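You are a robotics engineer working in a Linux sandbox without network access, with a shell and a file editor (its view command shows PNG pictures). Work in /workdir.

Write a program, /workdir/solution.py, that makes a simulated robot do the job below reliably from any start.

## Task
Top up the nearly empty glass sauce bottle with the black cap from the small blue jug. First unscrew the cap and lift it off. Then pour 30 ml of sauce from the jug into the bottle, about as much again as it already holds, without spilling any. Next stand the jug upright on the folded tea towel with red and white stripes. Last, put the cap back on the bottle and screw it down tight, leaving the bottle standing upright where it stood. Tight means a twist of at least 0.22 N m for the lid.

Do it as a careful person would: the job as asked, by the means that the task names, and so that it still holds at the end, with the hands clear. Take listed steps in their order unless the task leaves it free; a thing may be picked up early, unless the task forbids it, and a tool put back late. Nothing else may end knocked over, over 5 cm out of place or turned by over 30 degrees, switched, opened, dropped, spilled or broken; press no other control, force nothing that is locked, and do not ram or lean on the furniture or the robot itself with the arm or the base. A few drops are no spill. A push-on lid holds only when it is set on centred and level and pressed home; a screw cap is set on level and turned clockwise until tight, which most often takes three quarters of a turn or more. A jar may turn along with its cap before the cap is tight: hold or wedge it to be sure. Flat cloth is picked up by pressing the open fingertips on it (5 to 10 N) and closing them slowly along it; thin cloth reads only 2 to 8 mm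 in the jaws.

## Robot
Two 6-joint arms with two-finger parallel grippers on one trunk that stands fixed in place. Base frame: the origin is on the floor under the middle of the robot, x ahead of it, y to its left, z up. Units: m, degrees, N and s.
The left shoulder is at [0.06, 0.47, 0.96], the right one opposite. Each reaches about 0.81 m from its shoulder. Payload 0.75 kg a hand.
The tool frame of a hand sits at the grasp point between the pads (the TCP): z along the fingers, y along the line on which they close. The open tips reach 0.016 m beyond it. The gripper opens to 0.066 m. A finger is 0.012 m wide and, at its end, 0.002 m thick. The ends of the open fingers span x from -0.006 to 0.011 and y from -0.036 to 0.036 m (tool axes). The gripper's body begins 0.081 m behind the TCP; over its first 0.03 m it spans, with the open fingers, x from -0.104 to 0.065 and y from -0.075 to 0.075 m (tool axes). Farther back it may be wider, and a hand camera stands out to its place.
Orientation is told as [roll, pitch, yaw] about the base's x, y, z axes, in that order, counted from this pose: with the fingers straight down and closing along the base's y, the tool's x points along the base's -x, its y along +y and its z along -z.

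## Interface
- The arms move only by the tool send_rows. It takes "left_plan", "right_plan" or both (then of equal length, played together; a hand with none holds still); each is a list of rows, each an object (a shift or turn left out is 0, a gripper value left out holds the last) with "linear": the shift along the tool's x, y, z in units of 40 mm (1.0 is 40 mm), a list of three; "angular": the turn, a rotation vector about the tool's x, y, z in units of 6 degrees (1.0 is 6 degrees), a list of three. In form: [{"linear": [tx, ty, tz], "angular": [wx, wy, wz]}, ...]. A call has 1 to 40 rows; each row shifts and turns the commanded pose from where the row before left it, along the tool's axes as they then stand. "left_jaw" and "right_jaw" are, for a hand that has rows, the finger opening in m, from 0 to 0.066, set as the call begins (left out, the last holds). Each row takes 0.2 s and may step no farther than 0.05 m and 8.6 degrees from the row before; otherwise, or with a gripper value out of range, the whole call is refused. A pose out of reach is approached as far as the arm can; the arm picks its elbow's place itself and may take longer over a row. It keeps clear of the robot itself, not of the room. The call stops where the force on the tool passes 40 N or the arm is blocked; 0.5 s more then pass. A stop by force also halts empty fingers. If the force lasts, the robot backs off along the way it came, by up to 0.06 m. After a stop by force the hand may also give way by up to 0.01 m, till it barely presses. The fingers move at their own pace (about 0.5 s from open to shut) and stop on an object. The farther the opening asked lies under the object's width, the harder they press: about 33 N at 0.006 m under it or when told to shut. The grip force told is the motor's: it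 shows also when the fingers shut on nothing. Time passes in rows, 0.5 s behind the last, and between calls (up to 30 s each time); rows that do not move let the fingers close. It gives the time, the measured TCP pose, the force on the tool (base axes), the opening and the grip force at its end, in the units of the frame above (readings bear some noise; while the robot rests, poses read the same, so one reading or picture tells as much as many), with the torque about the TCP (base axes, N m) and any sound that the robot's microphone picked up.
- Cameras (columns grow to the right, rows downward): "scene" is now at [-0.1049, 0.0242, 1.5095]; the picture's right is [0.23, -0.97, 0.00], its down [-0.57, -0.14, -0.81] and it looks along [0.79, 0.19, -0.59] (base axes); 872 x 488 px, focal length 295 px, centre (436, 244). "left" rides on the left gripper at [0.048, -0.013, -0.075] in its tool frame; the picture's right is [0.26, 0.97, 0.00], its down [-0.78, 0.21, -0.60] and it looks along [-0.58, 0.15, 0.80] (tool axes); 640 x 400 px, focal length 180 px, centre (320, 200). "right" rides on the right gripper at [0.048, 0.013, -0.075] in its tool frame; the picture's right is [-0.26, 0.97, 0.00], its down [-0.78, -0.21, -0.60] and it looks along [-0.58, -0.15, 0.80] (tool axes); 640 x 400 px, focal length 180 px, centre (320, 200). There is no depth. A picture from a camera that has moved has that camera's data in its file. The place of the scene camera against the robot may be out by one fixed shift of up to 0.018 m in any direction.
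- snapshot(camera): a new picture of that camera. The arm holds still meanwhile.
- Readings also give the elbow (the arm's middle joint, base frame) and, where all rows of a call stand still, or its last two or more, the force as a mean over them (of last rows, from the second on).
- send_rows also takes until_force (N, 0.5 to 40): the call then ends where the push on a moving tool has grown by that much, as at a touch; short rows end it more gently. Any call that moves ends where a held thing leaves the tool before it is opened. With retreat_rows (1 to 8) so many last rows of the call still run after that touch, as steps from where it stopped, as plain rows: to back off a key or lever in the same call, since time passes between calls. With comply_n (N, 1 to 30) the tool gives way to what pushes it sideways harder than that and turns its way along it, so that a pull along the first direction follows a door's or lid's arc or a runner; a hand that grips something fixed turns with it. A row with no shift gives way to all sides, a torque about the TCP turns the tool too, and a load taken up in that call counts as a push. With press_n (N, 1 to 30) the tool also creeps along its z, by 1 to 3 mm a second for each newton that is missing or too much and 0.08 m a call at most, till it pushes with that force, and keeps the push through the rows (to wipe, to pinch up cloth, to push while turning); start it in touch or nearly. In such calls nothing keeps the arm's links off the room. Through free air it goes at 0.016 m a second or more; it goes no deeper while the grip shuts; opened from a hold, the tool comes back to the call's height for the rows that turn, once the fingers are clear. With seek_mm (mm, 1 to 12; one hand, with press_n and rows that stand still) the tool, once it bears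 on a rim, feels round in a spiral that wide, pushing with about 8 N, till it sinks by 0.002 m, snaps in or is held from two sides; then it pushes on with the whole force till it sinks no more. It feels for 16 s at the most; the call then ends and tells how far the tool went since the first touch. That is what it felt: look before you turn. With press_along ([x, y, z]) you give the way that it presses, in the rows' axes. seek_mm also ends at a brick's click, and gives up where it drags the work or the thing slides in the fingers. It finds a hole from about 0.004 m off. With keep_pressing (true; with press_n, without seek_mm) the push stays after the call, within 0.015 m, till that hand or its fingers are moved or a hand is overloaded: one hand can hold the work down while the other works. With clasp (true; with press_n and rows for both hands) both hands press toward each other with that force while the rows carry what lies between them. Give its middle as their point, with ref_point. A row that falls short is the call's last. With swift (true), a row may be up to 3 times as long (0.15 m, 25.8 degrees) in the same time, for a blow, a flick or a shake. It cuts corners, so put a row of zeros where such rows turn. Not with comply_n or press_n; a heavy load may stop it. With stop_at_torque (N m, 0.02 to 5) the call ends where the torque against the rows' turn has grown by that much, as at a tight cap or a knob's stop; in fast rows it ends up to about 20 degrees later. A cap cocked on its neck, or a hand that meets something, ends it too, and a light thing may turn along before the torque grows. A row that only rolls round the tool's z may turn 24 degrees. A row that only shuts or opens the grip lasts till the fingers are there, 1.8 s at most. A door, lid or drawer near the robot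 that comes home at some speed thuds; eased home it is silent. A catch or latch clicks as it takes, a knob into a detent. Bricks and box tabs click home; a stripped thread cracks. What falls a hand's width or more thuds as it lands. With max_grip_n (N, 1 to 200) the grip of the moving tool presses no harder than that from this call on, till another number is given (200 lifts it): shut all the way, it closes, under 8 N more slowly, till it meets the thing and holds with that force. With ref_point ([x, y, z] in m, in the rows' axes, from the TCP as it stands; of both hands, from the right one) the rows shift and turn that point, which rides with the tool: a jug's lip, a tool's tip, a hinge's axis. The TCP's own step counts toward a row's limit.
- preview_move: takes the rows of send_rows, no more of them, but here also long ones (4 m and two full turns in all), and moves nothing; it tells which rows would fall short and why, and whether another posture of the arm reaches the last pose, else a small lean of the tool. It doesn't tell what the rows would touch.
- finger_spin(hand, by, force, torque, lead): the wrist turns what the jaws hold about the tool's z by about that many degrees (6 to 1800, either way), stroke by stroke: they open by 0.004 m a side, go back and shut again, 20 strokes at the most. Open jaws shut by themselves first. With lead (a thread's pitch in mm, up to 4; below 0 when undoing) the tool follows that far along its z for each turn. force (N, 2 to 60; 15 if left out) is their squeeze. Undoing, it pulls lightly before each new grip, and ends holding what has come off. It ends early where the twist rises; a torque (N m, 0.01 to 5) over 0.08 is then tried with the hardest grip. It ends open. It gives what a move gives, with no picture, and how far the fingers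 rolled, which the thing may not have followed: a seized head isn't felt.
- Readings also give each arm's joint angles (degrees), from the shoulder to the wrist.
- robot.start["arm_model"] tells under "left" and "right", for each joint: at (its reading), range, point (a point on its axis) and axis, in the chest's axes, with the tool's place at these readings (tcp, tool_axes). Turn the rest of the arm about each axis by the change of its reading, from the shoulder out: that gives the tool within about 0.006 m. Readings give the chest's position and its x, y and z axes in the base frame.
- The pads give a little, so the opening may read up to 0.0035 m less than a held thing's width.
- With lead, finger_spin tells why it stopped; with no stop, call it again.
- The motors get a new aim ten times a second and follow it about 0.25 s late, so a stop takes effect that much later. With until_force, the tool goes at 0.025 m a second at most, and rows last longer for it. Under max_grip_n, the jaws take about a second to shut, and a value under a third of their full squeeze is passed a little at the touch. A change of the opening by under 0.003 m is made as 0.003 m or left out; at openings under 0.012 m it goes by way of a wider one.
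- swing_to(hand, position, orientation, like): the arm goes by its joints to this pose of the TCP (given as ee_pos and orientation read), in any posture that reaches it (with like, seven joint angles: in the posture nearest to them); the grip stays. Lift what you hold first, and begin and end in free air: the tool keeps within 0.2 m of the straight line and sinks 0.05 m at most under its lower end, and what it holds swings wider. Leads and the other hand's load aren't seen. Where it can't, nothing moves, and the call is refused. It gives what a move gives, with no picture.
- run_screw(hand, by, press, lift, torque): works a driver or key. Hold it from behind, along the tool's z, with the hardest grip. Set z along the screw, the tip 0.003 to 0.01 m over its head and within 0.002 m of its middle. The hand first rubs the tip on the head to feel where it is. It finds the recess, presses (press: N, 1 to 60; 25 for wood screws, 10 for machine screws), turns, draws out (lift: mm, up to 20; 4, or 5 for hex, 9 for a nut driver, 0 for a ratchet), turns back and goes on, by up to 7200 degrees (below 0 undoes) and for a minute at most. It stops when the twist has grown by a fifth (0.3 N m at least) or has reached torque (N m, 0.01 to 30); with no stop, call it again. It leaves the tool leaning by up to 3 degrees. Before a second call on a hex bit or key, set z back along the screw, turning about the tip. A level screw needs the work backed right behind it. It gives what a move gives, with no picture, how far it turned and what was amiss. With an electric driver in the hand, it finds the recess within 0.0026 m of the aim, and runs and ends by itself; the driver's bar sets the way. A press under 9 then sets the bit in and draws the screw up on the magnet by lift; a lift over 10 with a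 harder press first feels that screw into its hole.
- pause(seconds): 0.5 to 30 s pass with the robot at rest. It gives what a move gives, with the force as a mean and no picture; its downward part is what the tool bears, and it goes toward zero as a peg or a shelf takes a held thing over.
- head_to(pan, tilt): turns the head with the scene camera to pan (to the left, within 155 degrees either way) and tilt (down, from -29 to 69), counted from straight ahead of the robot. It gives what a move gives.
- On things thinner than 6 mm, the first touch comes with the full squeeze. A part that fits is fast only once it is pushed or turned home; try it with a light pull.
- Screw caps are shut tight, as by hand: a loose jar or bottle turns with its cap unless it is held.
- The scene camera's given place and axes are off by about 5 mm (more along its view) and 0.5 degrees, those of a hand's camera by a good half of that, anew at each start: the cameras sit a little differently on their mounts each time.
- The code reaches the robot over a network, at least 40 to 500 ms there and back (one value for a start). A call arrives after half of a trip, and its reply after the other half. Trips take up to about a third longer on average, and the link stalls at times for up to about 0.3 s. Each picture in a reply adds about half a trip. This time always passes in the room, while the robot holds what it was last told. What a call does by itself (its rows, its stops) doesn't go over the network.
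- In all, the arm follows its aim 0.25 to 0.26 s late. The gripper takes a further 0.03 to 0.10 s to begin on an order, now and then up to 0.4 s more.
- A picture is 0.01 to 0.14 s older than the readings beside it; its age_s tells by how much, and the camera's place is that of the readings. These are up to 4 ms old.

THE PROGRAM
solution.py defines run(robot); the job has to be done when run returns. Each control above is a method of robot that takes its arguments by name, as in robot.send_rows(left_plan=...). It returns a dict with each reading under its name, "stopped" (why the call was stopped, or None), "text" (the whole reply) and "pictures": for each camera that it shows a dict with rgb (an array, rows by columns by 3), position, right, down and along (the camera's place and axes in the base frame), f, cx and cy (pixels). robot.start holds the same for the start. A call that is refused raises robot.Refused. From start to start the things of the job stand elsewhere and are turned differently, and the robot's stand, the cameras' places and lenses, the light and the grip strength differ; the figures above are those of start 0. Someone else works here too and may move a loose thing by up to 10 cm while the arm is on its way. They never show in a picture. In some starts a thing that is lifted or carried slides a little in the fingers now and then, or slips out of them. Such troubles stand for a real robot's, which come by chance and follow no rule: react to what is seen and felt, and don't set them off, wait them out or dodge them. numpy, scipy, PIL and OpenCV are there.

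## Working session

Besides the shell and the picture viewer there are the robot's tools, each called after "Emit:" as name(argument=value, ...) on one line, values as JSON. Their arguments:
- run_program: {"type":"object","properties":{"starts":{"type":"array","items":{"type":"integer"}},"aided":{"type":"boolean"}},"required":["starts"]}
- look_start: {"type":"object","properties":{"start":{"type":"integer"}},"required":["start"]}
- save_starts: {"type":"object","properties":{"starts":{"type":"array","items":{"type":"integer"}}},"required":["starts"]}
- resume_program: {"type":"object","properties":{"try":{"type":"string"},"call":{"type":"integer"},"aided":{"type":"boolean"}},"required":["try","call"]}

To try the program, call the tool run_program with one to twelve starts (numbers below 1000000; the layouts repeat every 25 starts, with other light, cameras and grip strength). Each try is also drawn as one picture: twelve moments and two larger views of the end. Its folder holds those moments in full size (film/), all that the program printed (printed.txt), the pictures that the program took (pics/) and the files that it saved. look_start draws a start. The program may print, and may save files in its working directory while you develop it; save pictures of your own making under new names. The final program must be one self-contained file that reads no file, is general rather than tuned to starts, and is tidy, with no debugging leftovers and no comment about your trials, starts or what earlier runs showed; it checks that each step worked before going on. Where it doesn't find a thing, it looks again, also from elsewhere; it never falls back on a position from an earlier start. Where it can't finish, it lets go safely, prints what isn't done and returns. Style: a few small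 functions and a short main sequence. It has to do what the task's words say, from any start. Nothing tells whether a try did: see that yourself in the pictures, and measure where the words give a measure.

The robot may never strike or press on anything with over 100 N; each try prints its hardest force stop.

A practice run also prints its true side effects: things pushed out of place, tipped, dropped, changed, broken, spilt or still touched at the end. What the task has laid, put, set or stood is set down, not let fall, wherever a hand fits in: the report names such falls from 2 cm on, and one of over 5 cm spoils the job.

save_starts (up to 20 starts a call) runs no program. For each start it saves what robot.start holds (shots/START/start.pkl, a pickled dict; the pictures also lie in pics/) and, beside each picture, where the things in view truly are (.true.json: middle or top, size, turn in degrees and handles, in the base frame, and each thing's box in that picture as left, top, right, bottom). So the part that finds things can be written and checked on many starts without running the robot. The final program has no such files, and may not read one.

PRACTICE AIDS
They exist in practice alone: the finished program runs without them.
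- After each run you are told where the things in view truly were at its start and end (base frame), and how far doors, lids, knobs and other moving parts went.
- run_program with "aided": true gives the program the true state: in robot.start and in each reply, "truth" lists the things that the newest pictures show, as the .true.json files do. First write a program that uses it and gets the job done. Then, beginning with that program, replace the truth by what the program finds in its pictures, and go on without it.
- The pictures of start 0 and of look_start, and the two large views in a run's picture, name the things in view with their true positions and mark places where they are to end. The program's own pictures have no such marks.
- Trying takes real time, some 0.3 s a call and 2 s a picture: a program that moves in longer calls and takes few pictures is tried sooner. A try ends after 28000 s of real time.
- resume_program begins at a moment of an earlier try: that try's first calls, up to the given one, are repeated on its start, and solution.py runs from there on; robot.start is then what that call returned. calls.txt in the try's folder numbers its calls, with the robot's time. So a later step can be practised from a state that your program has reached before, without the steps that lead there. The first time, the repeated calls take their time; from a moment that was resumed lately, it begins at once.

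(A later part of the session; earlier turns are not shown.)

```bash
cd /workdir; cat src/a_geom.py src/b_vis.py src/c_fit.py
```

```text
"""Top up the sauce bottle from the blue jug.

The arms' readings are centimetres off, so every grasp and the pour are steered by fitting models
of the things to pictures from the hands. Poses are 4 x 4 matrices, in metres and degrees.
"""
from collections import namedtuple
from contextlib import suppress
from functools import cached_property
from itertools import cycle, islice, product
from types import SimpleNamespace

import cv2
import numpy as np
from numpy.linalg import inv, norm
from scipy.ndimage import distance_transform_edt, gaussian_filter1d
from scipy.spatial.distance import cdist
from scipy.spatial.transform import Rotation


class Trouble(Exception):
    """A step could not be done."""


# ---------------------------------------------------------------- geometry (arrays give stacks of poses)

def vector(*parts):
    return np.stack(np.broadcast_arrays(*parts), -1)


def split(vectors):
    return np.moveaxis(vectors, -1, 0)


def at(place):
    pose = np.zeros(np.shape(place)[:-1] + (4, 4)) + np.eye(4)
    pose[..., :3, 3] = place
    return pose


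def shift(x=0.0, y=0.0, z=0.0):
    return at(vector(x, y, z))


def turn(x=0.0, y=0.0, z=0.0):
    """The pose that turns by a rotation vector."""
    twist = vector(x, y, z)
    pose = at(0 * twist)
    pose[..., :3, :3] = Rotation.from_rotvec(twist.reshape(-1, 3), degrees=True).as_matrix().reshape(*twist.shape, 3)
    return pose


def spin(pose):
    """The rotation vector of a pose."""
    return Rotation.from_matrix(pose[..., :3, :3].reshape(-1, 3, 3)).as_rotvec(degrees=True).reshape(*pose.shape[:-2], 3)


def origin(pose):
    return pose[..., :3, 3]


def put(pose, place):
    """The same orientation at another place."""
    return at(place - origin(pose)) @ pose


def apply(pose, points):
    return points @ pose[..., :3, :3].swapaxes(-1, -2) + (origin(pose)[..., None, :] if np.ndim(points) > 1 else origin(pose))


def nudge(pose, way, twist, pivot):
    """Turn about the pivot, and shift."""
    return at(pivot + way) @ turn(*split(twist)) @ at(-pivot) @ pose


def bearing(way):
    return np.degrees(np.arctan2(way[..., 1], way[..., 0]))


def wrap(angle):
    return (angle + 180) % 360 - 180


def lean(pose):
    return np.degrees(np.arccos(np.clip(pose[..., 2, 2], -1, 1)))


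def upright(pose):
    """The same axis and foot, without the turn about that axis."""
    sideways = np.cross([0, 0, 1], pose[:3, 2])
    return put(turn(*sideways / (norm(sideways) + 1e-9) * lean(pose)), origin(pose))


def pointing(heading, dip, roll=0.0):
    """Fingers toward a heading, dipped below the level; without roll the camera is underneath."""
    return turn(z=heading) @ turn(y=dip + 90) @ turn(z=roll)


def easing(count):
    """Shares of a way that starts and stops softly."""
    return (1 - np.cos(np.linspace(0, np.pi, count + 1)[1:])) / 2


def steps(start, end, pace):
    """Numbers that go softly from one to the other, about a pace apart at most."""
    return start + (end - start) * easing(int(1.5 * abs(end - start) / pace) + 2)


def blend(start, end, shares):
    """Poses on the straight way from one to the other."""
    way, twist = origin(end - start), spin(end @ inv(start))
    return nudge(start, np.multiply.outer(shares, way), np.multiply.outer(shares, twist), origin(start))


def glide(start, end, step=0.03, angle=6.0):
    length = max(norm(origin(end - start)) / step, norm(spin(end @ inv(start))) / angle, 0.5)
    return blend(start, end, easing(int(np.ceil(1.5 * length))))


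# ---------------------------------------------------------------- arm kinematics

LEFT, RIGHT, SHOULDER, ELBOW = 1, -1, 1, 2
UPPER_ARM, FOREARM, WRIST, CRANK = 0.3059, 0.3, 0.1997, 11.25
LOWEST = np.array([-170, -100, 28, -168, 10, -168])
HIGHEST = np.array([170, 66, 170, 168, 122, 168])


def root(side):
    return np.array([0.06, 0.47 * side, 0.96])


def reach(side, tool):
    """The way from the shoulder to the wrist."""
    return apply(tool, np.array([0, 0, -WRIST])) - root(side)


def forward(side, joints):
    """The tool's pose for joint angles."""
    a, b, c, d, e, f = split(joints)
    return (at(root(side)) @ turn(z=-side * a) @ turn(y=b + CRANK) @ shift(z=UPPER_ARM)
            @ turn(y=c - CRANK) @ shift(z=FOREARM) @ turn(z=-side * d) @ turn(y=e)
            @ turn(z=-side * f) @ shift(z=WRIST))


def corner(a, b, c):
    """The angle of a triangle between its first two sides."""
    return np.degrees(np.arccos(np.clip((a * a + b * b - c * c) / (2 * a * b), -1, 1)))


def inverse(side, tool):
    """The joint angles for a pose of the tool, with the wrist bent the way it is at rest."""
    way = reach(side, tool)
    span = norm(way, axis=-1)
    bend = 180 - corner(UPPER_ARM, FOREARM, span)
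    lift = np.degrees(np.arccos(way[..., 2] / span)) - corner(UPPER_ARM, span, FOREARM)
    rest = turn(y=-lift - bend) @ turn(z=-bearing(way)) @ tool
    return vector(-side * bearing(way), lift - CRANK, bend + CRANK,
                  -side * bearing(rest[..., :2, 2]), lean(rest), -side * bearing(rest[..., 2, :2] * [-1, 1]))


def leeway(path, elbow=0):
    """The fewest degrees by which a run of joint angles stays within the joints' ranges, the elbow bent."""
    path = np.unwrap(path, axis=0, period=360)
    return np.minimum(path - np.maximum(LOWEST, [-360, -360, elbow, -360, -360, -360]), HIGHEST - path).min((0, -1))


def inward(side, tool, way):
    """The pose drawn level toward the shoulder."""
    heading = np.radians(bearing(reach(side, tool)))
    return shift(-way * np.cos(heading), -way * np.sin(heading)) @ tool


def raised(side, tool, rise, first=0.035):
    """The pose lifted: by the shoulder alone at first and when the arm is stretched, else straight up."""
    x, y, z = split(reach(side, tool))
    span = x * x + y * y + z * z
    out = np.minimum(span - (z + np.minimum(rise, first)) ** 2, np.maximum(span, 0.525 ** 2) - (z + rise) ** 2)
    return shift(z=rise) @ inward(side, tool, np.hypot(x, y) - np.sqrt(np.maximum(out, 0.01)))


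def folded(side, tool, elbow):
    """The pose drawn toward the shoulder till the elbow is bent so far."""
    nearer = inward(side, tool, np.arange(0, 0.2, 0.005))
    return nearer[np.argmax(inverse(side, nearer)[:, ELBOW] > elbow)]
# ---------------------------------------------------------------- shapes, in millimetres

AROUND = np.arange(-180, 180, 7.5)


def circle(z, radius, angles=AROUND):
    angles = np.radians(angles)
    return np.stack([radius * np.cos(angles), radius * np.sin(angles), z + 0 * angles], 1) / 1000


def loft(sections):
    """Convex pieces that join each section to the next."""
    return [np.vstack(pair) for pair in zip(sections, sections[1:])]


def box(x, y, z):
    return np.array(list(product(x, y, z))) / 1000


def handle_line(shares):
    """Points and directions along the jug's handle, from its upper root to its lower."""
    t = np.asarray(shares)[:, None]
    a, b, c, d = np.array([[-26, 0, 81.4], [-74.8, 0, 105.6], [-93.2, 0, 43.6], [-34, 0, 25]]) / 1000
    along = (1 - t) ** 2 * (b - a) + 2 * t * (1 - t) * (c - b) + t * t * (d - c)
    return ((1 - t) ** 3 * a + 3 * t * (1 - t) ** 2 * b + 3 * t * t * (1 - t) * c + t ** 3 * d,
            along / norm(along, axis=1)[:, None])


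def jug_shape():
    """The jug stands on the origin with its spout toward x."""
    spout = np.exp(-(AROUND / 18.4) ** 2)
    body = [circle(z + bulge * spout / 10, radius + bulge * spout) for z, radius, bulge in (
        (0, 26.4, 0), (16, 32.5, 0), (36.6, 37.3, 0), (59.4, 33.4, 0), (77.3, 28.8, 0),
        (91.5, 29.8, 6.7), (100, 30.4, 8.2))]
    oval = circle(0, 1, AROUND[::4])
    handle = [point + 3.8 * oval[:, :1] * np.cross(along, [0, 1, 0]) + 6.8 * oval * [0, 1, 0]
              for point, along in zip(*handle_line(np.linspace(0, 1, 15)))]
    return loft(body), loft(handle)


def finger_shape(opening):
    """Convex pieces of both fingers in the tool frame."""
    pieces = loft([box((-2, 8), (-0.6, 1.5), [16]), box((-6, 11), (1, 8), [0]),
                   box((-17.5, 17.5), (4.5, 22), [-32])])
    pieces.append(box((-26, 27), (5, 28), (-33, -72)))
    return [(piece + [0, opening / 2, 0]) * [1, side, 1] for piece in pieces for side in (1, -1)]


JUG_BODY, JUG_HANDLE = jug_shape()
FINGER_EDGES = np.array([
    [8, 32.4, 15.5, -1, 32.6, 13], [-1.5, 32.7, 11.1, -24.2, 38.9, -51.5],
    [8.2, 34.1, 16.7, 18, 54.1, -30.6], [2.6, 34.5, -2.4, -15.7, 39.5, -53.5],
    [2.3, 34.3, -0.8, 9.7, 38, -38.4], [-15, 39.5, -56.3, 6.6, 39.8, -56.3],
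    [-18.1, 40.3, -56.9, -17.6, 40.1, -63.4], [19.2, 41, -55.4, 19.2, 40.9, -65.5],
    [10.2, 34, 7, 17.6, 38.4, -32.5], [24.3, 46.3, -43.1, 25.5, 56, -43.8]]) / 1000


# ---------------------------------------------------------------- pictures

def ramp(value, low, high):
    return np.clip((value - low) / (high - low), 0, 1)


def sample(image, pixels):
    pixels = (pixels - 0.5).astype(np.float32)
    return cv2.remap(image, pixels[..., 0], pixels[..., 1], cv2.INTER_LINEAR)


class View:
    """A picture and the camera that took it."""

    def __init__(self, picture):
        self.rgb = np.asarray(picture['rgb'], np.float32)
        self.focal, self.centre = picture['f'], np.array([picture['cx'], picture['cy']])
        self.pose = np.eye(4)
        self.pose[:3] = np.array([picture[key] for key in ('right', 'down', 'along', 'position')]).T
        self.clear = np.pad(np.ones(np.subtract(self.rgb.shape[:2], 6), np.float32), 3)

    def project(self, points):
        seen = (points - origin(self.pose)) @ self.pose[:3, :3]
        return self.centre + self.focal * seen[..., :2] / np.maximum(seen[..., 2:], 0.005)

    def ray(self, pixel):
        way = self.pose[:3, :3] @ np.r_[(pixel - self.centre) / self.focal, 1]
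        return way / norm(way)

    def silhouette(self, pieces, pose, zoom=1):
        mask = np.zeros(np.multiply(self.rgb.shape[:2], zoom), np.uint8)
        for piece in pieces:
            corners = (self.project(apply(pose, piece)) * zoom - 0.5) * 16
            cv2.fillConvexPoly(mask, cv2.convexHull(corners.round().astype(np.int32)), 1, shift=4)
        return mask

    def hide(self, pieces, pose):
        """Leave out what lies behind these pieces."""
        self.clear *= 1 - cv2.dilate(self.silhouette(pieces, pose), np.ones((5, 5)))

    @cached_property
    def tone(self):
        return np.sqrt(self.rgb + 4)

    @cached_property
    def soft(self):
        return cv2.GaussianBlur(self.tone, (0, 0), 0.8)

    @cached_property
    def colours(self):
        red, green, blue = cv2.split(cv2.GaussianBlur(self.rgb, (0, 0), 0.7))
        warmth = (red - blue) / (red + blue + 12)
        plain = ramp(np.abs(warmth - 0.1), 0.32, 0.2) * ramp(np.abs(red - green) / (red + green + 20), 0.18, 0.1)
        standout = np.log((green + 8) / np.exp(cv2.GaussianBlur(np.log(green + 8), (0, 0), 3)))
        return {'blue': ramp((blue - (red + green) / 2) / (blue + 20), 0.1, 0.25),
                'amber': ramp(warmth, 0.25, 0.5),
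                'black': plain * ramp(green, 130, 60),
                'dark': ramp(standout, 0.1, -0.2),
                'pale': ramp(standout, -0.1, 0.2) * (0.5 + plain / 2)}

    @cached_property
    def slopes(self):
        """For eight directions, how clearly an edge lies across each."""
        smooth = cv2.GaussianBlur(self.tone, (0, 0), 1.0)
        dx, dy = cv2.Sobel(smooth, -1, 1, 0) / 8, cv2.Sobel(smooth, -1, 0, 1) / 8
        xx, xy, yy = (cv2.GaussianBlur(part.sum(2), (0, 0), 1.2) for part in (dx * dx, dx * dy, dy * dy))
        return [((xx - yy) * np.cos(a) + 2 * xy * np.sin(a)) / (xx + yy + 0.08) * self.clear
                for a in np.arange(8, dtype=np.float32) * np.float32(np.pi / 4)]


# ---------------------------------------------------------------- fitting shapes to pictures

Part = namedtuple('Part', 'pieces colour weight hides', defaults=[False])


def bottle_shape(level=24, up=(0, 0, 1), capped=True):
    """The bottle's parts, the foremost first; it stands on the origin with its label toward x."""
    band = lambda angles, *rims: loft(np.stack([circle(z, radius, angles) for z, radius in rims], 1))
    ring = band(np.arange(-180, 181, 20), (150.5, 14.5), (150.5, 12), (152.1, 14.5), (152.1, 12))
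    arc, surface = np.linspace(-76.5, 76.5, 9), circle(level, 22)
    surface[:, 2] -= surface[:, :2] @ up[:2] / up[2]
    glass = ((0.9, 24), (84, 24), (109.7, 19.5), (133.8, 11.9), (168, 12))
    return [Part([circle(171, 14.4)], None, 0.7, True)] * capped + [
        Part(ring + CAP * capped, 'black', 1, True),
        Part(band(arc, (37.5, 24.1), (90.6, 24.1)), 'pale', 0.8, True),
        Part(band(arc, (31.8, 24.1), (37.5, 24.1)) + band(arc, (90.6, 23.7), (103.4, 21.4)), 'dark', 0.7, True),
        Part(loft([circle(4.1, 22), surface]), 'amber', 0.8),
        Part(loft([circle(*rim) for rim in glass]), None, 0.3)]


CAP = loft([circle(155.8, 14.6), circle(171, 14.5)])
JUG = [Part(JUG_BODY + JUG_HANDLE, 'blue', 1), Part([JUG_BODY[-1][len(AROUND):]], None, 0.4), Part(JUG_HANDLE[2:-2], None, 0.3)]
BOTTLE = bottle_shape()


def middle_of(shape, pose):
    return apply(pose, np.mean([part.pieces[len(part.pieces) // 2].mean(0) for part in shape], 0) * [0, 0, 1])


def outlines(view, shape, pose, gap):
    """For each part, the points that lie on its visible outline and the outward directions there."""
    cover = view.silhouette([], pose, 2)
    for part in shape:
        points, normals = [], []
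        for piece in part.pieces:
            pixels = view.project(apply(pose, piece))
            hull = cv2.convexHull(pixels.astype(np.float32), returnPoints=False)[:, 0]
            following = np.r_[hull[1:], hull[0]]
            sides = pixels[following] - pixels[hull]
            lengths = norm(sides, axis=1) + 1e-9
            ends = np.cumsum(lengths)
            at = np.arange(min(gap, ends[-1]) / 2, min(ends[-1], 2000), gap)
            k = np.searchsorted(ends, at)
            back = ((ends[k] - at) / lengths[k])[:, None]
            points.append(piece[hull[k]] * back + piece[following[k]] * (1 - back))
            normals.append(sides[k, ::-1] * [1, -1] / lengths[k, None])
        points, normals = apply(pose, np.vstack(points)), np.vstack(normals)
        pixels, own = 2 * view.project(points)[None], view.silhouette(part.pieces, pose, 2)
        keep = (sample(own, pixels + 1.6 * normals) + sample(cover, pixels - 2 * normals))[0] == 0
        if part.hides:
            cover |= own
        yield part, points[keep], normals[keep]


def octant(normals):
    return np.round(bearing(normals) / 22.5).astype(int) % 8


def sweep(view, shape, guesses, width):
    """Slide each guess over the picture; give them at their best places, the best first."""
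    names, half = list(view.colours), width // 2
    layers = view.slopes + [view.colours[name] * view.clear for name in names]
    layers = np.array([cv2.resize(layer, None, fx=0.5, fy=0.5, interpolation=cv2.INTER_AREA) for layer in layers])
    layers = np.pad(layers, [(0, 0), (half, half), (half, half)])
    windows = np.lib.stride_tricks.sliding_window_view(layers, (2 * half + 1,) * 2, (1, 2))
    found = []
    for pose in guesses:
        score = np.zeros(windows.shape[-2:])
        for part, points, normals in outlines(view, shape, pose, 3):
            pixels = view.project(points)
            terms = [(octant(normals), 0, 1.0)]
            if part.colour:
                terms += [(8 + names.index(part.colour), -2, 0.6), (8 + names.index(part.colour), 2.5, -0.3)]
            for layer, out, weight in terms:
                x, y = np.clip((pixels + out * normals) // 2, 0, np.subtract(windows.shape[2:0:-1], 1)).astype(int).T
                score += weight * part.weight * windows[layer, y, x].sum(0) / (len(points) + 10)
        slide = 2 * (np.array(np.unravel_index(score.argmax(), score.shape))[::-1] - half)
        middle, eye = middle_of(shape, pose), origin(view.pose)
        place = eye + view.ray(view.project(middle) + slide) * norm(middle - eye)
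        found.append((score.max(), at(place - middle) @ pose))
    return [pose for _, pose in sorted(found, key=lambda entry: -entry[0])]


def nearest_edges(view, pixels, normals, width, colour=None):
    """How far along each normal an edge lies, and how clear it is."""
    steps = np.arange(-width - 2, width + 2.1, 0.5)
    line = pixels[:, None] + steps[:, None] * normals[:, None]
    tone = sum(sample(view.tone, line + side * normals[:, None, ::-1] * [1, -1]) for side in (-1, 0, 1)) / 3
    slope = norm(tone[:, 5:-3] + tone[:, 6:-2] - tone[:, 3:-5] - tone[:, 2:-6], axis=2)
    peak = (slope >= np.roll(slope, 1, 1)) & (slope >= np.roll(slope, -1, 1))
    clarity = slope / (slope + 2) * peak * sample(view.clear, line[:, 4:-4])
    if colour:
        inside = sample(view.colours[colour], line)
        clarity *= 0.1 + 0.4 * inside[:, :-8] + 0.5 * np.clip(inside[:, :-8] - inside[:, 8:], 0, 1)
    best = 1 + (clarity * np.exp(-0.5 * (steps[4:-4] / width) ** 2))[:, 1:-1].argmax(1)
    rows = np.arange(len(best))
    before, top, after = (slope[rows, best + k] for k in (-1, 0, 1))
    fine = np.clip((before - after) / np.minimum(2 * (before - 2 * top + after), -1e-6), -0.5, 0.5)
    return steps[4 + best] + fine / 2, clarity[rows, best]


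def settle(rates, gaps, weights, drift, spread, width):
    """The step of a pose that best closes the gaps to the edges."""
    step, hold = np.zeros(6), 10 / np.square(spread)
    for _ in range(6):
        trust = weights / (1 + (4 * (gaps - rates @ step) / width) ** 2) / width ** 2 * 2
        step = np.linalg.solve(rates.T @ (trust[:, None] * rates) + np.diag(hold),
                               rates.T @ (trust * gaps) - hold * drift)
    return step


def edge_rates(view, points, normals, pivot):
    """How fast points cross their edges for each way of nudging them."""
    pixels = view.project(points)
    ways = [1e-4 * axis for axis in np.eye(3)] + [np.cross(axis, points - pivot) * np.radians(1e-4) for axis in np.eye(3)]
    return np.stack([((view.project(points + way) - pixels) * normals).sum(1) * 1e4 for way in ways], 1)


def fit(views, shape, pose, prior, spread, widths=(4, 3, 2, 2)):
    """Pull a shape onto the pictures' edges; also gives how much of its outlines was met, 0.15 by chance."""
    for width in widths:
        pivot = middle_of(shape, pose)
        seen = [(edge_rates(view, points, normals, pivot), *nearest_edges(view, view.project(points), normals, width, part.colour),
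                 part.weight, sample(view.clear, view.project(points)[None]).sum())
                for view in views for part, points, normals in outlines(view, shape, pose, 1.5) if len(points)]
        if not seen:
            return pose, 0.0
        rates, gaps, clarities, weights, _ = zip(*seen)
        drift = np.r_[pivot - middle_of(shape, prior), spin(pose @ inv(prior))]
        step = settle(np.vstack(rates), np.hstack(gaps), np.hstack([*map(np.multiply, clarities, weights)]), drift, spread, width)
        pose = nudge(pose, step[:3], step[3:], pivot)
    met = [(clarity @ np.exp(-(gap - rate @ step) ** 2) + 2.4) / (shown + 20) for rate, gap, clarity, _, shown in seen]
    return pose, np.exp(np.average(np.log(np.add(met, 0.03)), weights=weights))


def best(fits):
    return max(fits, key=lambda found: found[1])


def locate(view, shape, prior, loose, tilt, twist):
    """Find a shape that lies within about so many metres and degrees of the prior."""
    spread, rng, found = [loose] * 3 + [tilt, tilt, max(tilt, twist)], np.random.default_rng(0), [(prior, 0)]
    for scale in (1, 0.4, 0.25)[:2 + (loose > 0.015)]:
        guesses, count = [], int(12 + scale * min(4000 * loose + 10 * tilt + twist, 280))
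        for (a, b, c, d), (pose, _) in zip(rng.uniform(-scale, scale, (count, 4)), cycle(found[:3])):
            middle = middle_of(shape, pose)
            sight = middle - origin(view.pose)
            guesses.append(nudge(pose @ turn(z=twist * a), sight / norm(sight) * loose * b, vector(c, d, 0) * tilt, middle))
        guesses = sweep(view, shape, guesses, int(np.clip(1.3 * scale * loose * view.focal / norm(sight), 6, 90)))
        found += [fit([view], shape, guess, prior, spread) for guess in guesses[:3 + count // 25]]
        found.sort(key=lambda entry: -entry[1])
    return found[0]


def find_eye(view, tool, opening):
    """Where a hand's camera truly sits, from where its own fingers appear."""
    counts = np.maximum(5, norm(FINGER_EDGES[:, 3:] - FINGER_EDGES[:, :3], axis=1) / 0.0025).astype(int)
    ends = np.repeat(FINGER_EDGES + np.tile([0, (opening - 0.066) / 2, 0], 2), counts, 0)
    shares = np.hstack([(np.arange(count) + 0.5) / count for count in counts])[:, None]
    points, ahead = (np.vstack([line, line * [1, -1, 1]]) for line in (
        ends[:, :3] + (shares + extra) * (ends[:, 3:] - ends[:, :3]) for extra in (0, 0.01)))
    along = view.project(apply(tool, ahead)) - view.project(apply(tool, points))
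    normals = along[:, ::-1] * [1, -1] / norm(along, axis=1)[:, None]
    offsets = np.array(list(product(np.arange(-0.01, 0.0101, 0.001), repeat=3)))
    layers = octant(normals)
    score = sum(sample(view.slopes[k], view.project(apply(tool, points[layers == k]) + offsets[:, None])).sum(1) for k in set(layers))
    moved, eye = at(offsets[score.argmax()]), origin(view.pose)
    for width in (5, 3, 2, 2):
        seen = apply(moved @ tool, points)
        gaps, clarity = nearest_edges(view, view.project(seen), normals, width)
        drift = np.r_[apply(moved, eye) - eye, spin(moved)]
        step = settle(edge_rates(view, seen, normals, eye), gaps, clarity, drift, [0.02] * 3 + [1.0] * 3, width)
        moved = nudge(moved, step[:3], step[3:], eye)
    return inv(moved) @ view.pose


def register(view, first):
    """Give a picture the camera and the tone of an earlier one, told from the bottle's foot; gives how they still differ."""
    pixels = first.project(np.vstack([circle(z, np.interp(z, [84, 134], [27, 15]), AROUND[::2]) for z in range(56, 156, 2)]))
    old, slide = sample(first.soft, pixels[None]), np.zeros(2)
    for step in (1, 0.25):
        slides = slide + step * np.array(list(product(range(-5, 6), repeat=2)))
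        new = sample(view.soft, pixels + slides[:, None])
        gains = np.median((old + 1) / (new + 1), 1, keepdims=True)
        misses = norm((new + 1) * gains - old - 1, axis=2)
        k = misses.mean(1).argmin()
        slide = slides[k]
    view.pose, view.centre, view.soft = first.pose, first.centre + slide, (view.soft + 1) * gains[k] - 1
    return np.median(misses[k])


def gauge(view, first, label, start, noise):
    """Up to which level the bottle's far wall, seen past the label, has changed since the sauce stood at the start."""
    levels, facing, sights = np.arange(start, 75, 0.25), bearing(origin(first.pose)), np.linspace(-60, 60, 41)
    arc = facing + 180 + sights[np.abs(wrap(facing - label - sights)) > 82]
    if len(arc) < 8:
        raise Trouble('the label hides the sauce')
    wall = np.array([circle(level, 21.5, arc) for level in levels])
    new = sample(view.soft, view.project(wall))
    old = np.array([sample(first.soft, first.project(wall) + slide) for slide in product((-SL, 0, SL), repeat=2)])
    change = norm(new - np.clip(new, old.min(0), old.max(0)), axis=2)
    rough = levels[np.cumsum(ramp(change, GA * noise, 2 * GA * noise).mean(1) - 0.4).argmax()]
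    fall = gaussian_filter1d(norm(new - old[4], axis=2).mean(1), 2, order=1, mode='nearest')
    return levels[np.argmin(fall * (np.abs(levels - rough + 1) < 2.6))] if rough > start + 1 else start
```

```bash
cd /workdir; cat src/d_scene.py src/e_hand.py
```

```text
# ---------------------------------------------------------------- the counter

COUNTER, TOWEL, CELL = 0.915, 0.017, 0.005
GRID = np.stack(np.mgrid[0.2:0.9:CELL, -0.6:0.7:CELL, COUNTER:1], -1)[:, :, 0]


def search(view, shape, near=None, step=0.09):
    """Where a shape stands on the counter, anywhere or near a place, and how well it fits there."""
    def finest(poses):
        return best(fit([view], shape, pose, pose, [0.06, 0.06, 3e-4, 0.15, 0.15, 90], (4, 3, 3, 2, 2)) for pose in poses)

    places = product(np.arange(0.3, 0.8, step), np.arange(-0.4, 0.5, step), [COUNTER]) if near is None else [near]
    guesses = [at(place) @ turn(z=yaw) for place, yaw in product(places, range(0, 360, 45 if near is None else 15))]
    picks = []
    for pose in sweep(view, shape, guesses, int(step * view.focal)):
        sight = middle_of(shape, pose) - origin(view.pose)
        pose = at(sight * (guesses[0] - pose)[2, 3] / sight[2]) @ pose
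        if sum(norm(origin(pose - other)) < 0.04 for other in picks) < 2:
            picks.append(pose)
    return finest(finest(picks[:24])[0] @ turn(z=np.arange(0, 360, 15)))


def disc(radius):
    return cv2.getStructuringElement(cv2.MORPH_ELLIPSE, (2 * int(radius) + 1,) * 2)


def patches(mask):
    """For each pixel of a mask, the area of the patch that it belongs to."""
    _, labels, stats, _ = cv2.connectedComponentsWithStats(mask.astype(np.uint8), connectivity=4)
    return stats[labels, cv2.CC_STAT_AREA] * mask


def largest_patch(mask):
    areas = patches(mask)
    return areas >= max(areas.max(), 1)


def hull(mask):
    filled = np.zeros(mask.shape, np.uint8)
    if mask.any():
        cv2.fillConvexPoly(filled, cv2.convexHull(np.argwhere(mask.T).astype(np.int32)), 1)
    return filled > 0


def find_towel(view):
    """The cells that the striped towel covers."""
    red, green, blue = cv2.split(sample(view.rgb, view.project(GRID + [0, 0, 0.008])))
    stripes = ((red > 2 * green) & (green - blue < 0.2 * (red - green)) & (red > 50)).astype(np.uint8)
    cloth = cv2.morphologyEx(cv2.morphologyEx(stripes, cv2.MORPH_CLOSE, disc(3)), cv2.MORPH_OPEN, disc(4))
    return cv2.dilate(hull(largest_patch(cloth)).astype(np.uint8), disc(1)) > 0


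def bare_pixels(view):
    """Where the picture is smooth and colourless, as the counter is."""
    smooth = cv2.medianBlur(view.rgb, 5)
    rough = cv2.morphologyEx(np.sqrt(smooth + 4), cv2.MORPH_GRADIENT, disc(1)).max(2) > 1.5
    red, green, blue = cv2.split(smooth)
    coloured = (red > 1.25 * green + 8) | (blue > 1.35 * red + 12) | (np.ptp(smooth, axis=2) > 0.33 * smooth.max(2) + 12)
    busy = cv2.morphologyEx((rough | coloured).astype(np.uint8), cv2.MORPH_CLOSE, disc(2))
    return (patches(busy == 0) > (0.11 * view.focal) ** 2).astype(np.uint8)


class Survey:
    """The room on and over the counter: a thing can only stand as tall as hides no bare counter."""

    def __init__(self, view, gone=(), posts=()):
        """Things given as (shape, pose) count as gone; posts are known things as (place, radius, height)."""
        self.towel, bare = find_towel(view), bare_pixels(view)
        if self.towel.any():
            bare |= cv2.dilate(view.silhouette([GRID[self.towel]], shift(z=0.008)), disc(5))
        for shape, pose in gone:
            bare |= cv2.dilate(view.silhouette([piece for part in shape for piece in part.pieces], pose), disc(5))
        hidden = np.logical_and.accumulate([sample(bare, view.project(GRID + [0, 0, z])) == 0 for z in np.arange(0, 0.25, 0.01)])
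        floor = largest_patch(~hidden[0])
        hidden &= np.logical_or.accumulate(np.logical_or.accumulate(distance_transform_edt(hull(floor)) > 5, 0), 1)
        hidden[:2] |= self.towel
        for place, radius, height in posts:
            covered = norm((GRID - place)[..., :2], axis=2) < radius
            hidden[:round(height / 0.01) + 1] |= covered
            floor &= ~covered
        self.air = distance_transform_edt(~hidden, (0.01, CELL, CELL))
        self.ground, self.cloth = (distance_transform_edt(area, CELL) for area in (floor & ~self.towel, self.towel))

    def gap(self, points):
        """How near each cloud of points comes to anything that stands on the counter."""
        levels = np.maximum((points[..., 2] - COUNTER) / 0.01, 0)
        layers = np.minimum(levels.astype(int), len(self.air) - 1)
        return np.hypot(self.air[(layers, *cells(points))], 0.01 * (levels - layers)).min(-1)


def cells(points):
    return tuple(split(np.clip((points - GRID[0, 0])[..., :2] / CELL + 0.5, 0, np.subtract(GRID.shape[:2], 1)).astype(int)))
# ---------------------------------------------------------------- hands

PLAY = np.array([0.16, 0.9, 0.4, 0.08, 0.15, 0.1])
SAG = np.array([0, 0.95, 0.4, 0, 0.2, 0])
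OPEN, ALOFT, BENT = 0.066, 1.16, 68


def rows_between(start, end):
    way, twist = origin(end - start), spin(inv(start) @ end)
    count = int(max(norm(way) / 0.048, norm(twist) / 8.4)) + 1
    return [{'linear': (way / count @ (start @ turn(*twist * k / count))[:3, :3] / 0.04).tolist(),
             'angular': (twist / count / 6).tolist()} for k in range(count)]


class Hand:
    """An arm with sticky joints: its aim leads by their play while it moves, and rests in the middle of it."""

    def __init__(self, robot, name, readings):
        self.robot, self.name, self.readings = robot, name, readings
        self.side = LEFT if name == 'left' else RIGHT
        self.home, self.aim, self.bias = self.pose, self.pose, -SAG
        self.eye = inv(self.pose) @ find_eye(View(robot.start['pictures'][name]), self.pose, self.opening)
        self.gape, self.held, self.cover = OPEN, None, []

    @property
    def pose(self):
        roll, pitch, yaw = self.readings[self.name + '_orientation']
        return at(self.readings[self.name + '_ee_pos']) @ turn(z=yaw) @ turn(y=pitch) @ turn(x=roll) @ turn(y=180)

    @property
    def joints(self):
        return inverse(self.side, self.pose)

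    @property
    def opening(self):
        return self.readings[self.name + '_grip_width']

    @property
    def load(self):
        """The pose of what the hand holds."""
        if self.held is None:
            raise Trouble(f'the {self.name} hand holds nothing')
        return self.pose @ self.held

    def send(self, rows, jaw=None, **options):
        """Play rows; gives why they were stopped, if they were."""
        if jaw is not None:
            options[self.name + '_jaw'], self.gape = jaw, jaw or self.gape
        for first in range(0, len(rows), 40):
            self.readings.update(self.robot.send_rows(**{self.name + '_plan': rows[first:first + 40]}, **options))
            stopped = self.readings['stopped']
            if stopped:
                self.aim = self.pose
                if 'left the tool' in stopped:
                    self.held = None
                return stopped

    def follow(self, path, jaw=None, rest=True):
        """Go along a run of joint angles, from its first."""
        aims, way, last = [self.aim], np.zeros(6), path[0]
        for joints in path[1:]:
            moving = np.abs(joints - last) > 0.04
            way, last = np.where(moving, np.sign(joints - last), way), np.where(moving, joints, last)
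            aims.append(forward(self.side, joints + self.bias + PLAY * way))
        if rest:
            aims += [aims[-1]] * 3 + [forward(self.side, path[-1] + self.bias)]
        self.aim = aims[-1]
        stopped = self.send([row for pair in zip(aims, aims[1:]) for row in rows_between(*pair)], jaw)
        if stopped:
            raise Trouble(f'the {self.name} hand was stopped: {stopped}')

    def relax(self):
        """Stop pushing on whatever the hand touches."""
        self.follow([self.joints])

    def trace(self, poses, step, angle):
        """The joint angles on straight ways from here through the poses."""
        ways = [glide(start, end, step, angle) for start, end in zip([self.pose, *poses], poses)]
        path = inverse(self.side, np.concatenate([[self.pose], *ways]))
        if leeway(path) < min(-8, leeway(path[:1]) - 1):
            raise Trouble(f'the {self.name} arm cannot go that way')
        return path

    def move(self, pose, within=0.004, step=0.03, angle=6.0):
        """Go straight to a pose, and correct what the friction leaves."""
        path = self.trace([pose], step, angle)
        self.follow(path)
        for _ in range(3):
            if norm(origin(pose - self.pose)) < within:
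                break
            self.bias = np.clip(self.bias + path[-1] - self.joints, -SAG - 1.5, -SAG + 1.5)
            self.follow([self.joints, path[-1]])

    def swing(self, pose, jaw=None):
        """Go to a pose, or as near as the joints allow, by turning them evenly."""
        turns = np.clip(inverse(self.side, folded(self.side, pose, 42)), LOWEST - 4, HIGHEST + 4) - self.joints
        self.bias = -SAG
        self.follow(self.joints + np.outer([0, *easing(int(np.abs(turns).max() / 4) + 3)], turns), jaw)

    def travel(self, pose, jaw=None):
        """Go to a pose by way of the free air over the counter."""
        for stop in (self.pose, pose):
            if stop[2, 3] < ALOFT - 0.02:
                self.swing(raised(self.side, stop, ALOFT - stop[2, 3]))
        self.swing(pose, jaw)

    def climb(self, poses):
        self.follow(inverse(self.side, np.concatenate([[self.pose], poses])))

    def stair(self, pose):
        """Stretch or fold the arm one joint at a time, as their friction together would read as a push."""
        turns = inverse(self.side, pose) - self.joints
        if abs(turns[ELBOW]) > 3:
            for joint in (SHOULDER, ELBOW) if turns[ELBOW] > 0 else (ELBOW, SHOULDER):
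                swung = forward(self.side, self.joints + np.outer(steps(0, turns[joint], 2.5), np.arange(6) == joint))
                self.climb(at(reach(self.side, swung) - reach(self.side, self.pose)) @ self.pose)

    def haul(self, pose, step=0.03, angle=6.0):
        """Carry a load through the open to a pose of the tool."""
        self.stair(folded(self.side, self.pose, BENT))
        self.move(folded(self.side, pose, BENT), 0.01, step, angle)
        self.stair(pose)

    def holding(self, pose, heading):
        """The tool's pose that has the held thing in a pose, but turned so that the fingers point toward a heading."""
        grip = inv(self.held)
        return pose @ turn(z=heading - bearing(grip[:3, 2])) @ grip

    def roll(self, to, step=10, **options):
        """Turn the last joint to an angle; gives whether a stop ended that."""
        angle = self.side * (self.joints[5] - to)
        count = int(abs(angle) / step) + 1
        self.aim = self.aim @ turn(z=angle)
        return bool(self.send([{'angular': [0, 0, angle / count / 6]}] * count, **options))

    def grip(self, opening):
        self.send([{}] * 4, opening)
        return self.opening

    def let_go(self, back=0.07):
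        self.grip(self.gape)
        self.held, self.cover = None, []
        self.move(self.pose @ shift(z=-back), 0.012, 0.015)

    def look(self):
        view = View(self.robot.snapshot(camera=self.name)['pictures'][self.name])
        view.pose = self.pose @ self.eye
        view.hide(finger_shape(self.opening) + self.cover, self.pose)
        view.clear[362:] = 0
        return view

    def find(self, shape, guess, loose, tilt, twist=15, least=0.22, view=None):
        """Where a shape lies by this hand's camera, within about so many metres and degrees of a guess."""
        view = view or self.look()
        pose, quality = locate(view, shape, guess, loose, tilt, twist)
        if quality < least + 0.03:
            pose, quality = best([(pose, quality + 0.01), locate(view, shape, guess, max(loose, 0.025), 10, 30)])
        if quality < least:
            raise Trouble(f'the {self.name} hand does not see its thing where it should be')
        return pose

    def check(self, shape, twist=10):
        """See how the thing sits in the fingers now; a large change has to be plain to be believed."""
        view = self.look()
        found = fit([view], shape, self.load, self.load, [0.002] * 3 + [2] * 3)
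        for loose, tilt, doubt in ((0.008, 9, 0.04), (0.025, 18, 0.08)):
            pose, quality = locate(view, shape, self.load, loose, tilt, twist)
            found = best([found, (pose, quality - doubt)])
            if found[1] > 0.23:
                self.held = inv(self.pose) @ found[0]
                return
```

```bash
cd /workdir; cat src/f_plan.py
```

```text
# ---------------------------------------------------------------- grips and plans

LIP, MOUTH = np.array([0.0385, 0, 0.1]), 0.168
APPROACH = (20, 0.052, 0.012), (30, 0.007, 0.008)
STATION, ASIDE = shift(0.3, 0.06, 1.05), shift(0.36, -0.36, 1.14)
TILTED = shift(0.3, 0.04, 1.05) @ turn(z=120) @ turn(y=30) @ turn(z=-120)
HAND = np.vstack([box((-26, 27), range(-75, 76, 30), (-81, -111)), box((40, 62), (-25, 25), (-72, -92)),
                  box((-110, -65), (-21, 21), (-88, -135)), box((-35, 35), (-35, 35), (-150, -195, -240)),
                  box((-20, 20), (-50, 50), [-45])])
ARM = box((-30, 30), (-30, 30), (-50, -100, -150, -200))
BOTTLE_GIRTH, JUG_GIRTH = circle(25, 24, AROUND[::6]), np.vstack([circle(30, 37, AROUND[::6]), box([-55, -72], [0], [40, 80])])
YAWS, SIDES, HEADINGS, AZIMUTHS = np.arange(-180, 180, 15), np.array([1, -1]), np.arange(20, 121, 10), np.arange(30, 211, 15)
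ASIDES, FLIPS, DIPS = np.arange(60, 121, 15), np.array([0, 1]), np.array([5, 25, 38])


def neck_grip(heading, dip):
    return shift(z=0.14) @ pointing(heading, dip) @ shift(-0.003, 0, -0.008)


def body_grip(heading):
    return shift(z=0.075) @ pointing(heading, 14) @ shift(-0.003)


def cap_grip(roll):
    return shift(z=0.171) @ pointing(-60, 90, roll) @ shift(-0.001, 0, -0.0045)


def collar_grip(heading, dip):
    return shift(z=0.083) @ pointing(heading, dip) @ shift(-0.003, 0, -0.004)


def handle_grip(side):
    """One finger through the jug's handle, from its right (1) or its left (-1)."""
    (point,), (along,) = handle_line([0.7])
    return at(point) @ turn(y=-bearing(along[::2])) @ turn(x=-90 * side) @ turn(y=30) @ shift(-0.003, 0, -0.001)


def pouring(heading, tilt, rise=0.0, back=0.0):
    """The jug's pose against the bottle's foot. The stream hangs a little behind the lip."""
    height = MOUTH + 0.015 + 0.0007 * max(45 - tilt, 0) + rise
    return turn(z=heading) @ shift(0.0045 - back, 0, height) @ turn(y=tilt) @ at(-LIP)


def ready(bottle, heading, grip):
    """The right tool's pose before and after the pour, the jug clear above the bottle."""
    return inward(RIGHT, bottle @ pouring(heading, -6, 0.095, 0.035) @ grip, 0.06)


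def parked(grip):
    """The right tool's pose that keeps what it holds out of the head's view of the counter."""
    return ASIDE @ turn(z=50 - bearing(grip[..., :3, 2])) @ grip


def outlook(side, tool):
    """The pose from which a hand first looks at what it is to take."""
    straight = bearing(origin(tool) - root(side))
    heading = straight + np.clip(wrap(bearing(tool[..., :3, 2]) - straight), -30, 30)
    return shift(*split(origin(tool))[:2], COUNTER + 0.09) @ pointing(heading, 40) @ shift(z=-0.17)


def lookouts(eye, side, azimuth, flip, dip):
    """A low and a high pose of the left tool against the bottle's foot, to see bottle and jug past the cap."""
    askance = turn(x=np.where((side > 0) == flip, -38, -26)) @ inv(eye)
    return [turn(z=azimuth) @ shift(out, 0, up) @ pointing(180, dip + more, 180 * flip) @ askance
            for out, up, more in ((0.18, 0.165 + dip / 1000, 0), (0.14, 0.295, 22))]


def bottle_posts(bottle):
    return [(origin(bottle), 0.025, 0.11), (origin(bottle), 0.016, 0.17)]


def jug_posts(jug):
    return [(origin(jug), 0.039, 0.12), (apply(jug, np.array([-0.055, 0, 0])), 0.02, 0.11)]


def apart(points, posts):
    """How far each cloud of points stays from round things that stand on the counter."""
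    ways = [(points - place[..., None, :], radius, height) for place, radius, height in posts]
    return np.min([np.hypot(np.maximum(norm(way[..., :2], axis=-1) - radius, 0), np.maximum(way[..., 2] - height, 0)).min(-1)
                   for way, radius, height in ways], 0)


def coming(side, tool):
    """Points of a hand as it comes up to a pose, and of the forearm there."""
    way = blend(outlook(side, tool), tool @ shift(z=-0.085), np.array([0.5, 0.75, 1]))
    bend, roll = split(inverse(side, tool))[4:]
    forearm = apply(tool @ shift(z=-WRIST) @ turn(z=side * roll) @ turn(y=-bend), ARM)
    return np.concatenate([forearm, *(apply(pose, HAND) for pose in (*way, tool @ shift(z=-0.04), tool))], -2)


def rising(side, thing, grip, body):
    """Points of a thing as a hand lifts it."""
    return np.concatenate([apply(raised(side, thing @ grip, rise) @ inv(grip), body) for rise in (0, 0.035, 0.075, 0.11)], -2)


def around(thing, grip, body):
    """Points of the right hand as it comes for a thing, and of the thing as it is lifted."""
    return np.concatenate([coming(RIGHT, thing @ grip), rising(RIGHT, thing, grip, body)], -2)


def ease(side, *tools, elbow=46):
    """The margin of the joints on the way through these poses. A margin of 1 is ample, one of 0 too tight."""
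    tools = np.broadcast_arrays(*tools)
    ways = [blend(start, end, np.array([0.25, 0.5, 0.75, 1])) for start, end in zip(tools, tools[1:])]
    return (leeway(inverse(side, np.concatenate([tools[:1], *ways])), elbow) + 4) / 13


def taking(survey, side, thing, grip, body, rise=0.22):
    """The margins for a hand to come up to a thing and lift it, and for the right hand to carry it aside."""
    tool = thing @ grip
    yield 4 * ease(side, tool)
    yield 0.03 + survey.gap(coming(side, tool) + [0, 0, 0.012]) / 0.05
    yield 0.1 + survey.gap(rising(side, thing, grip, body)) / 0.035
    yield ease(side, tool @ shift(z=-0.085), tool, raised(side, tool, rise), *[parked(grip)] * (side == RIGHT))


def joint(*margins):
    """One margin for several, a little under the least of them."""
    return sum(np.maximum(margin, 1e-4) ** -3 for margin in margins) ** (-1 / 3) - 1e-3


def rate(margins, *choices):
    """The joint margin for each combination of the choices; the first of the margins sorts out the hopeless."""
    table = np.ones([len(choice) for choice in choices])
    for count in (1, None):
        hopeful = np.argwhere(table > 0)
        for first in range(0, len(hopeful), 500):
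            picks = tuple(hopeful[first:first + 500].T)
            table[picks] = joint(*islice(margins(*(np.asarray(choice)[k] for choice, k in zip(choices, picks))), count))
    return table


def shortlist(what, table, *choices, count=None):
    """The combinations that leave room, the roomiest first, and their margins."""
    order = np.argsort(-table, None)[:(table > 0).sum()][:count]
    if not len(order):
        raise Trouble('no room to ' + what)
    return [np.asarray(choice)[k] for choice, k in zip(choices, np.unravel_index(order, table.shape))] + [table.ravel()[order]]


def choose(what, table, *choices):
    return [options[0] for options in shortlist(what, table, *choices)[:-1]]


def plan(what, margins, *choices):
    return choose(what, rate(margins, *choices), *choices)


def spots(survey, least):
    """Poses that lie so deep inside the bare counter, and those inside the towel."""
    places, ground, cloth = (layer[:100:4, :180:4] for layer in (GRID, survey.ground, survey.cloth))
    return at(places[ground > least]), at(places[cloth > least] + [0, 0, TOWEL])


def footing(depth, spot):
    return (depth[cells(origin(spot))] - 0.029) / 0.035


def plan_bottle_pick(survey, bottle):
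    def margins(heading, dip):
        yield from taking(survey, LEFT, upright(bottle), neck_grip(heading, dip), BOTTLE_GIRTH, 0.135)
        yield 1.5 - abs(dip - 30) / 20

    return plan('take the bottle', margins, range(-110, 41, 10), (30, 22, 38))


def plan_body_pick(survey, bottle):
    def margins(heading):
        return taking(survey, RIGHT, upright(bottle), body_grip(heading), BOTTLE_GIRTH)

    return plan('take the open bottle', margins, range(0, 131, 10))[0]


def plan_handle(survey, jug):
    return plan("take the jug's handle", lambda side: taking(survey, RIGHT, jug, handle_grip(side), JUG_GIRTH), SIDES)[0]


def rate_pours(survey, eye, places):
    """The margin of a pour by the bottle's place, the grip's side and the left hand's azimuth, aside, flip and dip."""
    def pourer(place, side, azimuth, aside):
        heading, grip = azimuth - side * aside, handle_grip(side)
        tools = [place @ pouring(heading, *stage) @ grip for stage in (*APPROACH, [72])]
        yield 4 * ease(RIGHT, tools[1], elbow=63)
        yield ease(RIGHT, parked(grip), ready(place, heading, grip), *tools, elbow=63)
        yield survey.gap(apply(tools[1], HAND)) / 0.05
        yield 3.5 * np.sin(np.radians(aside)) - 2.4

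    def watcher(place, side, azimuth, flip, dip):
        low, high = (place @ tool for tool in lookouts(eye, side, azimuth, flip, dip))
        yield 4 * ease(LEFT, low)
        yield ease(LEFT, low, high)
        yield survey.gap(apply(low, HAND)) / 0.05 + 0.1
        yield np.where((side > 0) & (flip > 0), 1.5, 0.65 - dip / 150)

    def between(side, aside, flip, dip):
        lefts = np.concatenate([apply(tool, np.vstack([HAND, box((-15, 15), (-15, 15), [20])]))
                                for tool in lookouts(eye, side, side * aside, flip, dip)], 1)
        rights = np.concatenate([apply(pouring(0, *stage) @ frame, points) for stage in (*APPROACH, [72]) for frame, points in (
            (handle_grip(side), HAND), (shift(0 * side), np.vstack(JUG_BODY[1::2])))], 1)
        yield np.array([cdist(*pair).min() for pair in zip(lefts, rights)]) / 0.04 - 0.3
        yield np.where((side > 0) == flip, 2, (125 - aside) / 30)

    return joint(rate(pourer, places, SIDES, AZIMUTHS, ASIDES)[..., None, None],
                 rate(watcher, places, SIDES, AZIMUTHS, FLIPS, DIPS)[:, :, :, None],
                 rate(between, SIDES, ASIDES, FLIPS, DIPS)[:, None])


def unlabelled(label):
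    """For each azimuth, the margin of seeing the sauce beside a label that faces this way."""
    return (np.abs(wrap(AZIMUTHS - label)) - 58) / 50


def plan_pour(survey, eye, bottle, side):
    """The spout's heading, and the left tool's lookouts."""
    table = rate_pours(survey, eye, upright(bottle)[None])[0, int(side < 0)]
    table = joint(table, unlabelled(bearing(bottle[:3, 0]))[:, None, None, None])
    azimuth, aside, flip, dip = choose('pour', table, AZIMUTHS, ASIDES, FLIPS, DIPS)
    return azimuth - side * aside, lookouts(eye, side, azimuth, flip, dip)


def stand_options(survey, eye, grip):
    """Where to stand the open bottle, from which heading and for which side of the jug's grip, with the margins."""
    places, rests = np.concatenate(spots(survey, 0.035)), spots(survey, 0.05)[1][::3]

    def margins(place, heading):
        yield from taking(survey, RIGHT, place, body_grip(heading), BOTTLE_GIRTH)
        yield np.maximum(footing(survey.ground, place), np.minimum(footing(survey.cloth, place), 0.3))
        swept = around(place, body_grip(heading), BOTTLE_GIRTH)
        yield np.max([0 * heading] + [apart(swept, [(origin(rest), 0.045, 0.12)]) for rest in rests], 0) / 0.05

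    labels = unlabelled(HEADINGS[:, None] - bearing(grip[:3, 2]))
    pours = joint(rate_pours(survey, eye, places).max((3, 4, 5))[:, None], labels[:, None]).max(3)
    table = joint(rate(margins, places, HEADINGS)[..., None], pours)
    return shortlist('stand the bottle', table, places, HEADINGS, SIDES, count=600)


def rate_stands(stands, jugs, sides):
    """The margins of these options with the jug standing by, each out of the way of the hand that comes for the other."""
    places, headings, needs, own = stands
    tools = jugs @ handle_grip(sides)
    for_jug, for_bottle = around(jugs, handle_grip(sides), JUG_GIRTH), around(places, body_grip(headings), BOTTLE_GIRTH)

    def margins(j, k):
        near = np.min([norm(origin(places[k] - poses[j])[:, :2], axis=1) for poses in (jugs, tools)], 0)
        yield np.where(sides[j] == needs[k], (near - 0.075) / 0.05, 0)
        yield own[k]
        yield (apart(for_jug[j], [(origin(places[k]), 0.024, 0.17)]) - 0.005) / 0.05
        yield apart(for_bottle[k], jug_posts(jugs[j])) / 0.05

    return rate(margins, range(len(jugs)), range(len(places)))


def plan_stand(survey, eye, grip, jug, side):
    """Where the right hand stands the open bottle, and from which heading."""
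    stands = stand_options(survey, eye, grip)
    k, = choose('stand the bottle', rate_stands(stands, jug[None], side[None])[0], range(len(stands[0])))
    return stands[0][k], stands[1][k]


def plan_jug_move(survey, eye, grip, start):
    """How the left hand takes the jug, and where it stands it for the right hand, leaving room for the bottle."""
    def picking(heading, dip):
        yield from taking(survey, LEFT, start, collar_grip(heading, dip), JUG_GIRTH, 0.165)
        yield (abs(wrap(2 * heading + 180)) / 2 - 35) / 25
        yield (dip - 25) / 17

    def retaking(place, yaw, side):
        yield from taking(survey, RIGHT, place @ turn(z=yaw), handle_grip(side), JUG_GIRTH)
        yield footing(survey.ground, place)

    def placing(j, k):
        yield from taking(survey, LEFT, jugs[j], grips[k], JUG_GIRTH, 0.165)
        yield ease(LEFT, raised(LEFT, start @ grips[k], 0.07), raised(LEFT, jugs[j] @ grips[k], 0.07))
        yield joint(picked[k], retaken[j])

    ways, places = (range(0, 360, 10), (45, 38, 31)), spots(survey, 0.04)[0]
    *ways, picked = shortlist('take the jug', rate(picking, *ways), *ways, count=30)
    places, yaws, sides, retaken = shortlist('move the jug', rate(retaking, places, YAWS, SIDES), places, YAWS, SIDES)
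    grips, jugs = collar_grip(*ways), places @ turn(z=yaws)
    table = rate(placing, range(len(jugs)), range(len(grips)))
    fair, placed = shortlist('move the jug', table.max(1), range(len(jugs)), count=250)
    stood = rate_stands(stand_options(survey, eye, grip), jugs[fair], sides[fair]).max(1)
    j, = choose('move the jug', joint(placed, stood), fair)
    return grips[table[j].argmax()], jugs[j]


def plan_height(survey, grip, start, end):
    """How high the left hand carries the jug: low, unless something stands in the way."""
    tools = [raised(LEFT, jug @ grip, 0.065) for jug in (start, end)]
    tools = [tools[0], *(folded(LEFT, tool, BENT) for tool in tools), tools[1]]
    way = np.concatenate([blend(*pair, np.linspace(0, 1, 12)) for pair in zip(tools, tools[1:])]) @ inv(grip)
    return 0.065 if survey.gap(apply(way, np.vstack(JUG_BODY[:2] + JUG_HANDLE[-5:]))).min() > 0.025 else 0.165


def plan_rest(survey, grip, swept):
    """The jug's pose on the towel, away from the points of the hand that will come for the bottle."""
    def margins(place, yaw):
        yield from taking(survey, RIGHT, place @ turn(z=yaw), grip, JUG_GIRTH)
        yield footing(survey.cloth, place)
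        yield apart(swept, jug_posts(place @ turn(z=yaw))) / 0.05

    place, yaw = plan('stand the jug on the towel', margins, spots(survey, 0.045)[1], YAWS)
    return place @ turn(z=yaw)


def plan_anywhere(survey, side, grip):
    """A pose on the bare counter for what a hand holds."""
    def margins(place, yaw):
        yield from taking(survey, side, place @ turn(z=yaw), grip, JUG_GIRTH)
        yield footing(survey.ground, place)

    place, yaw = plan('put a thing down', margins, spots(survey, 0.04)[0], YAWS)
    return place @ turn(z=yaw)
```

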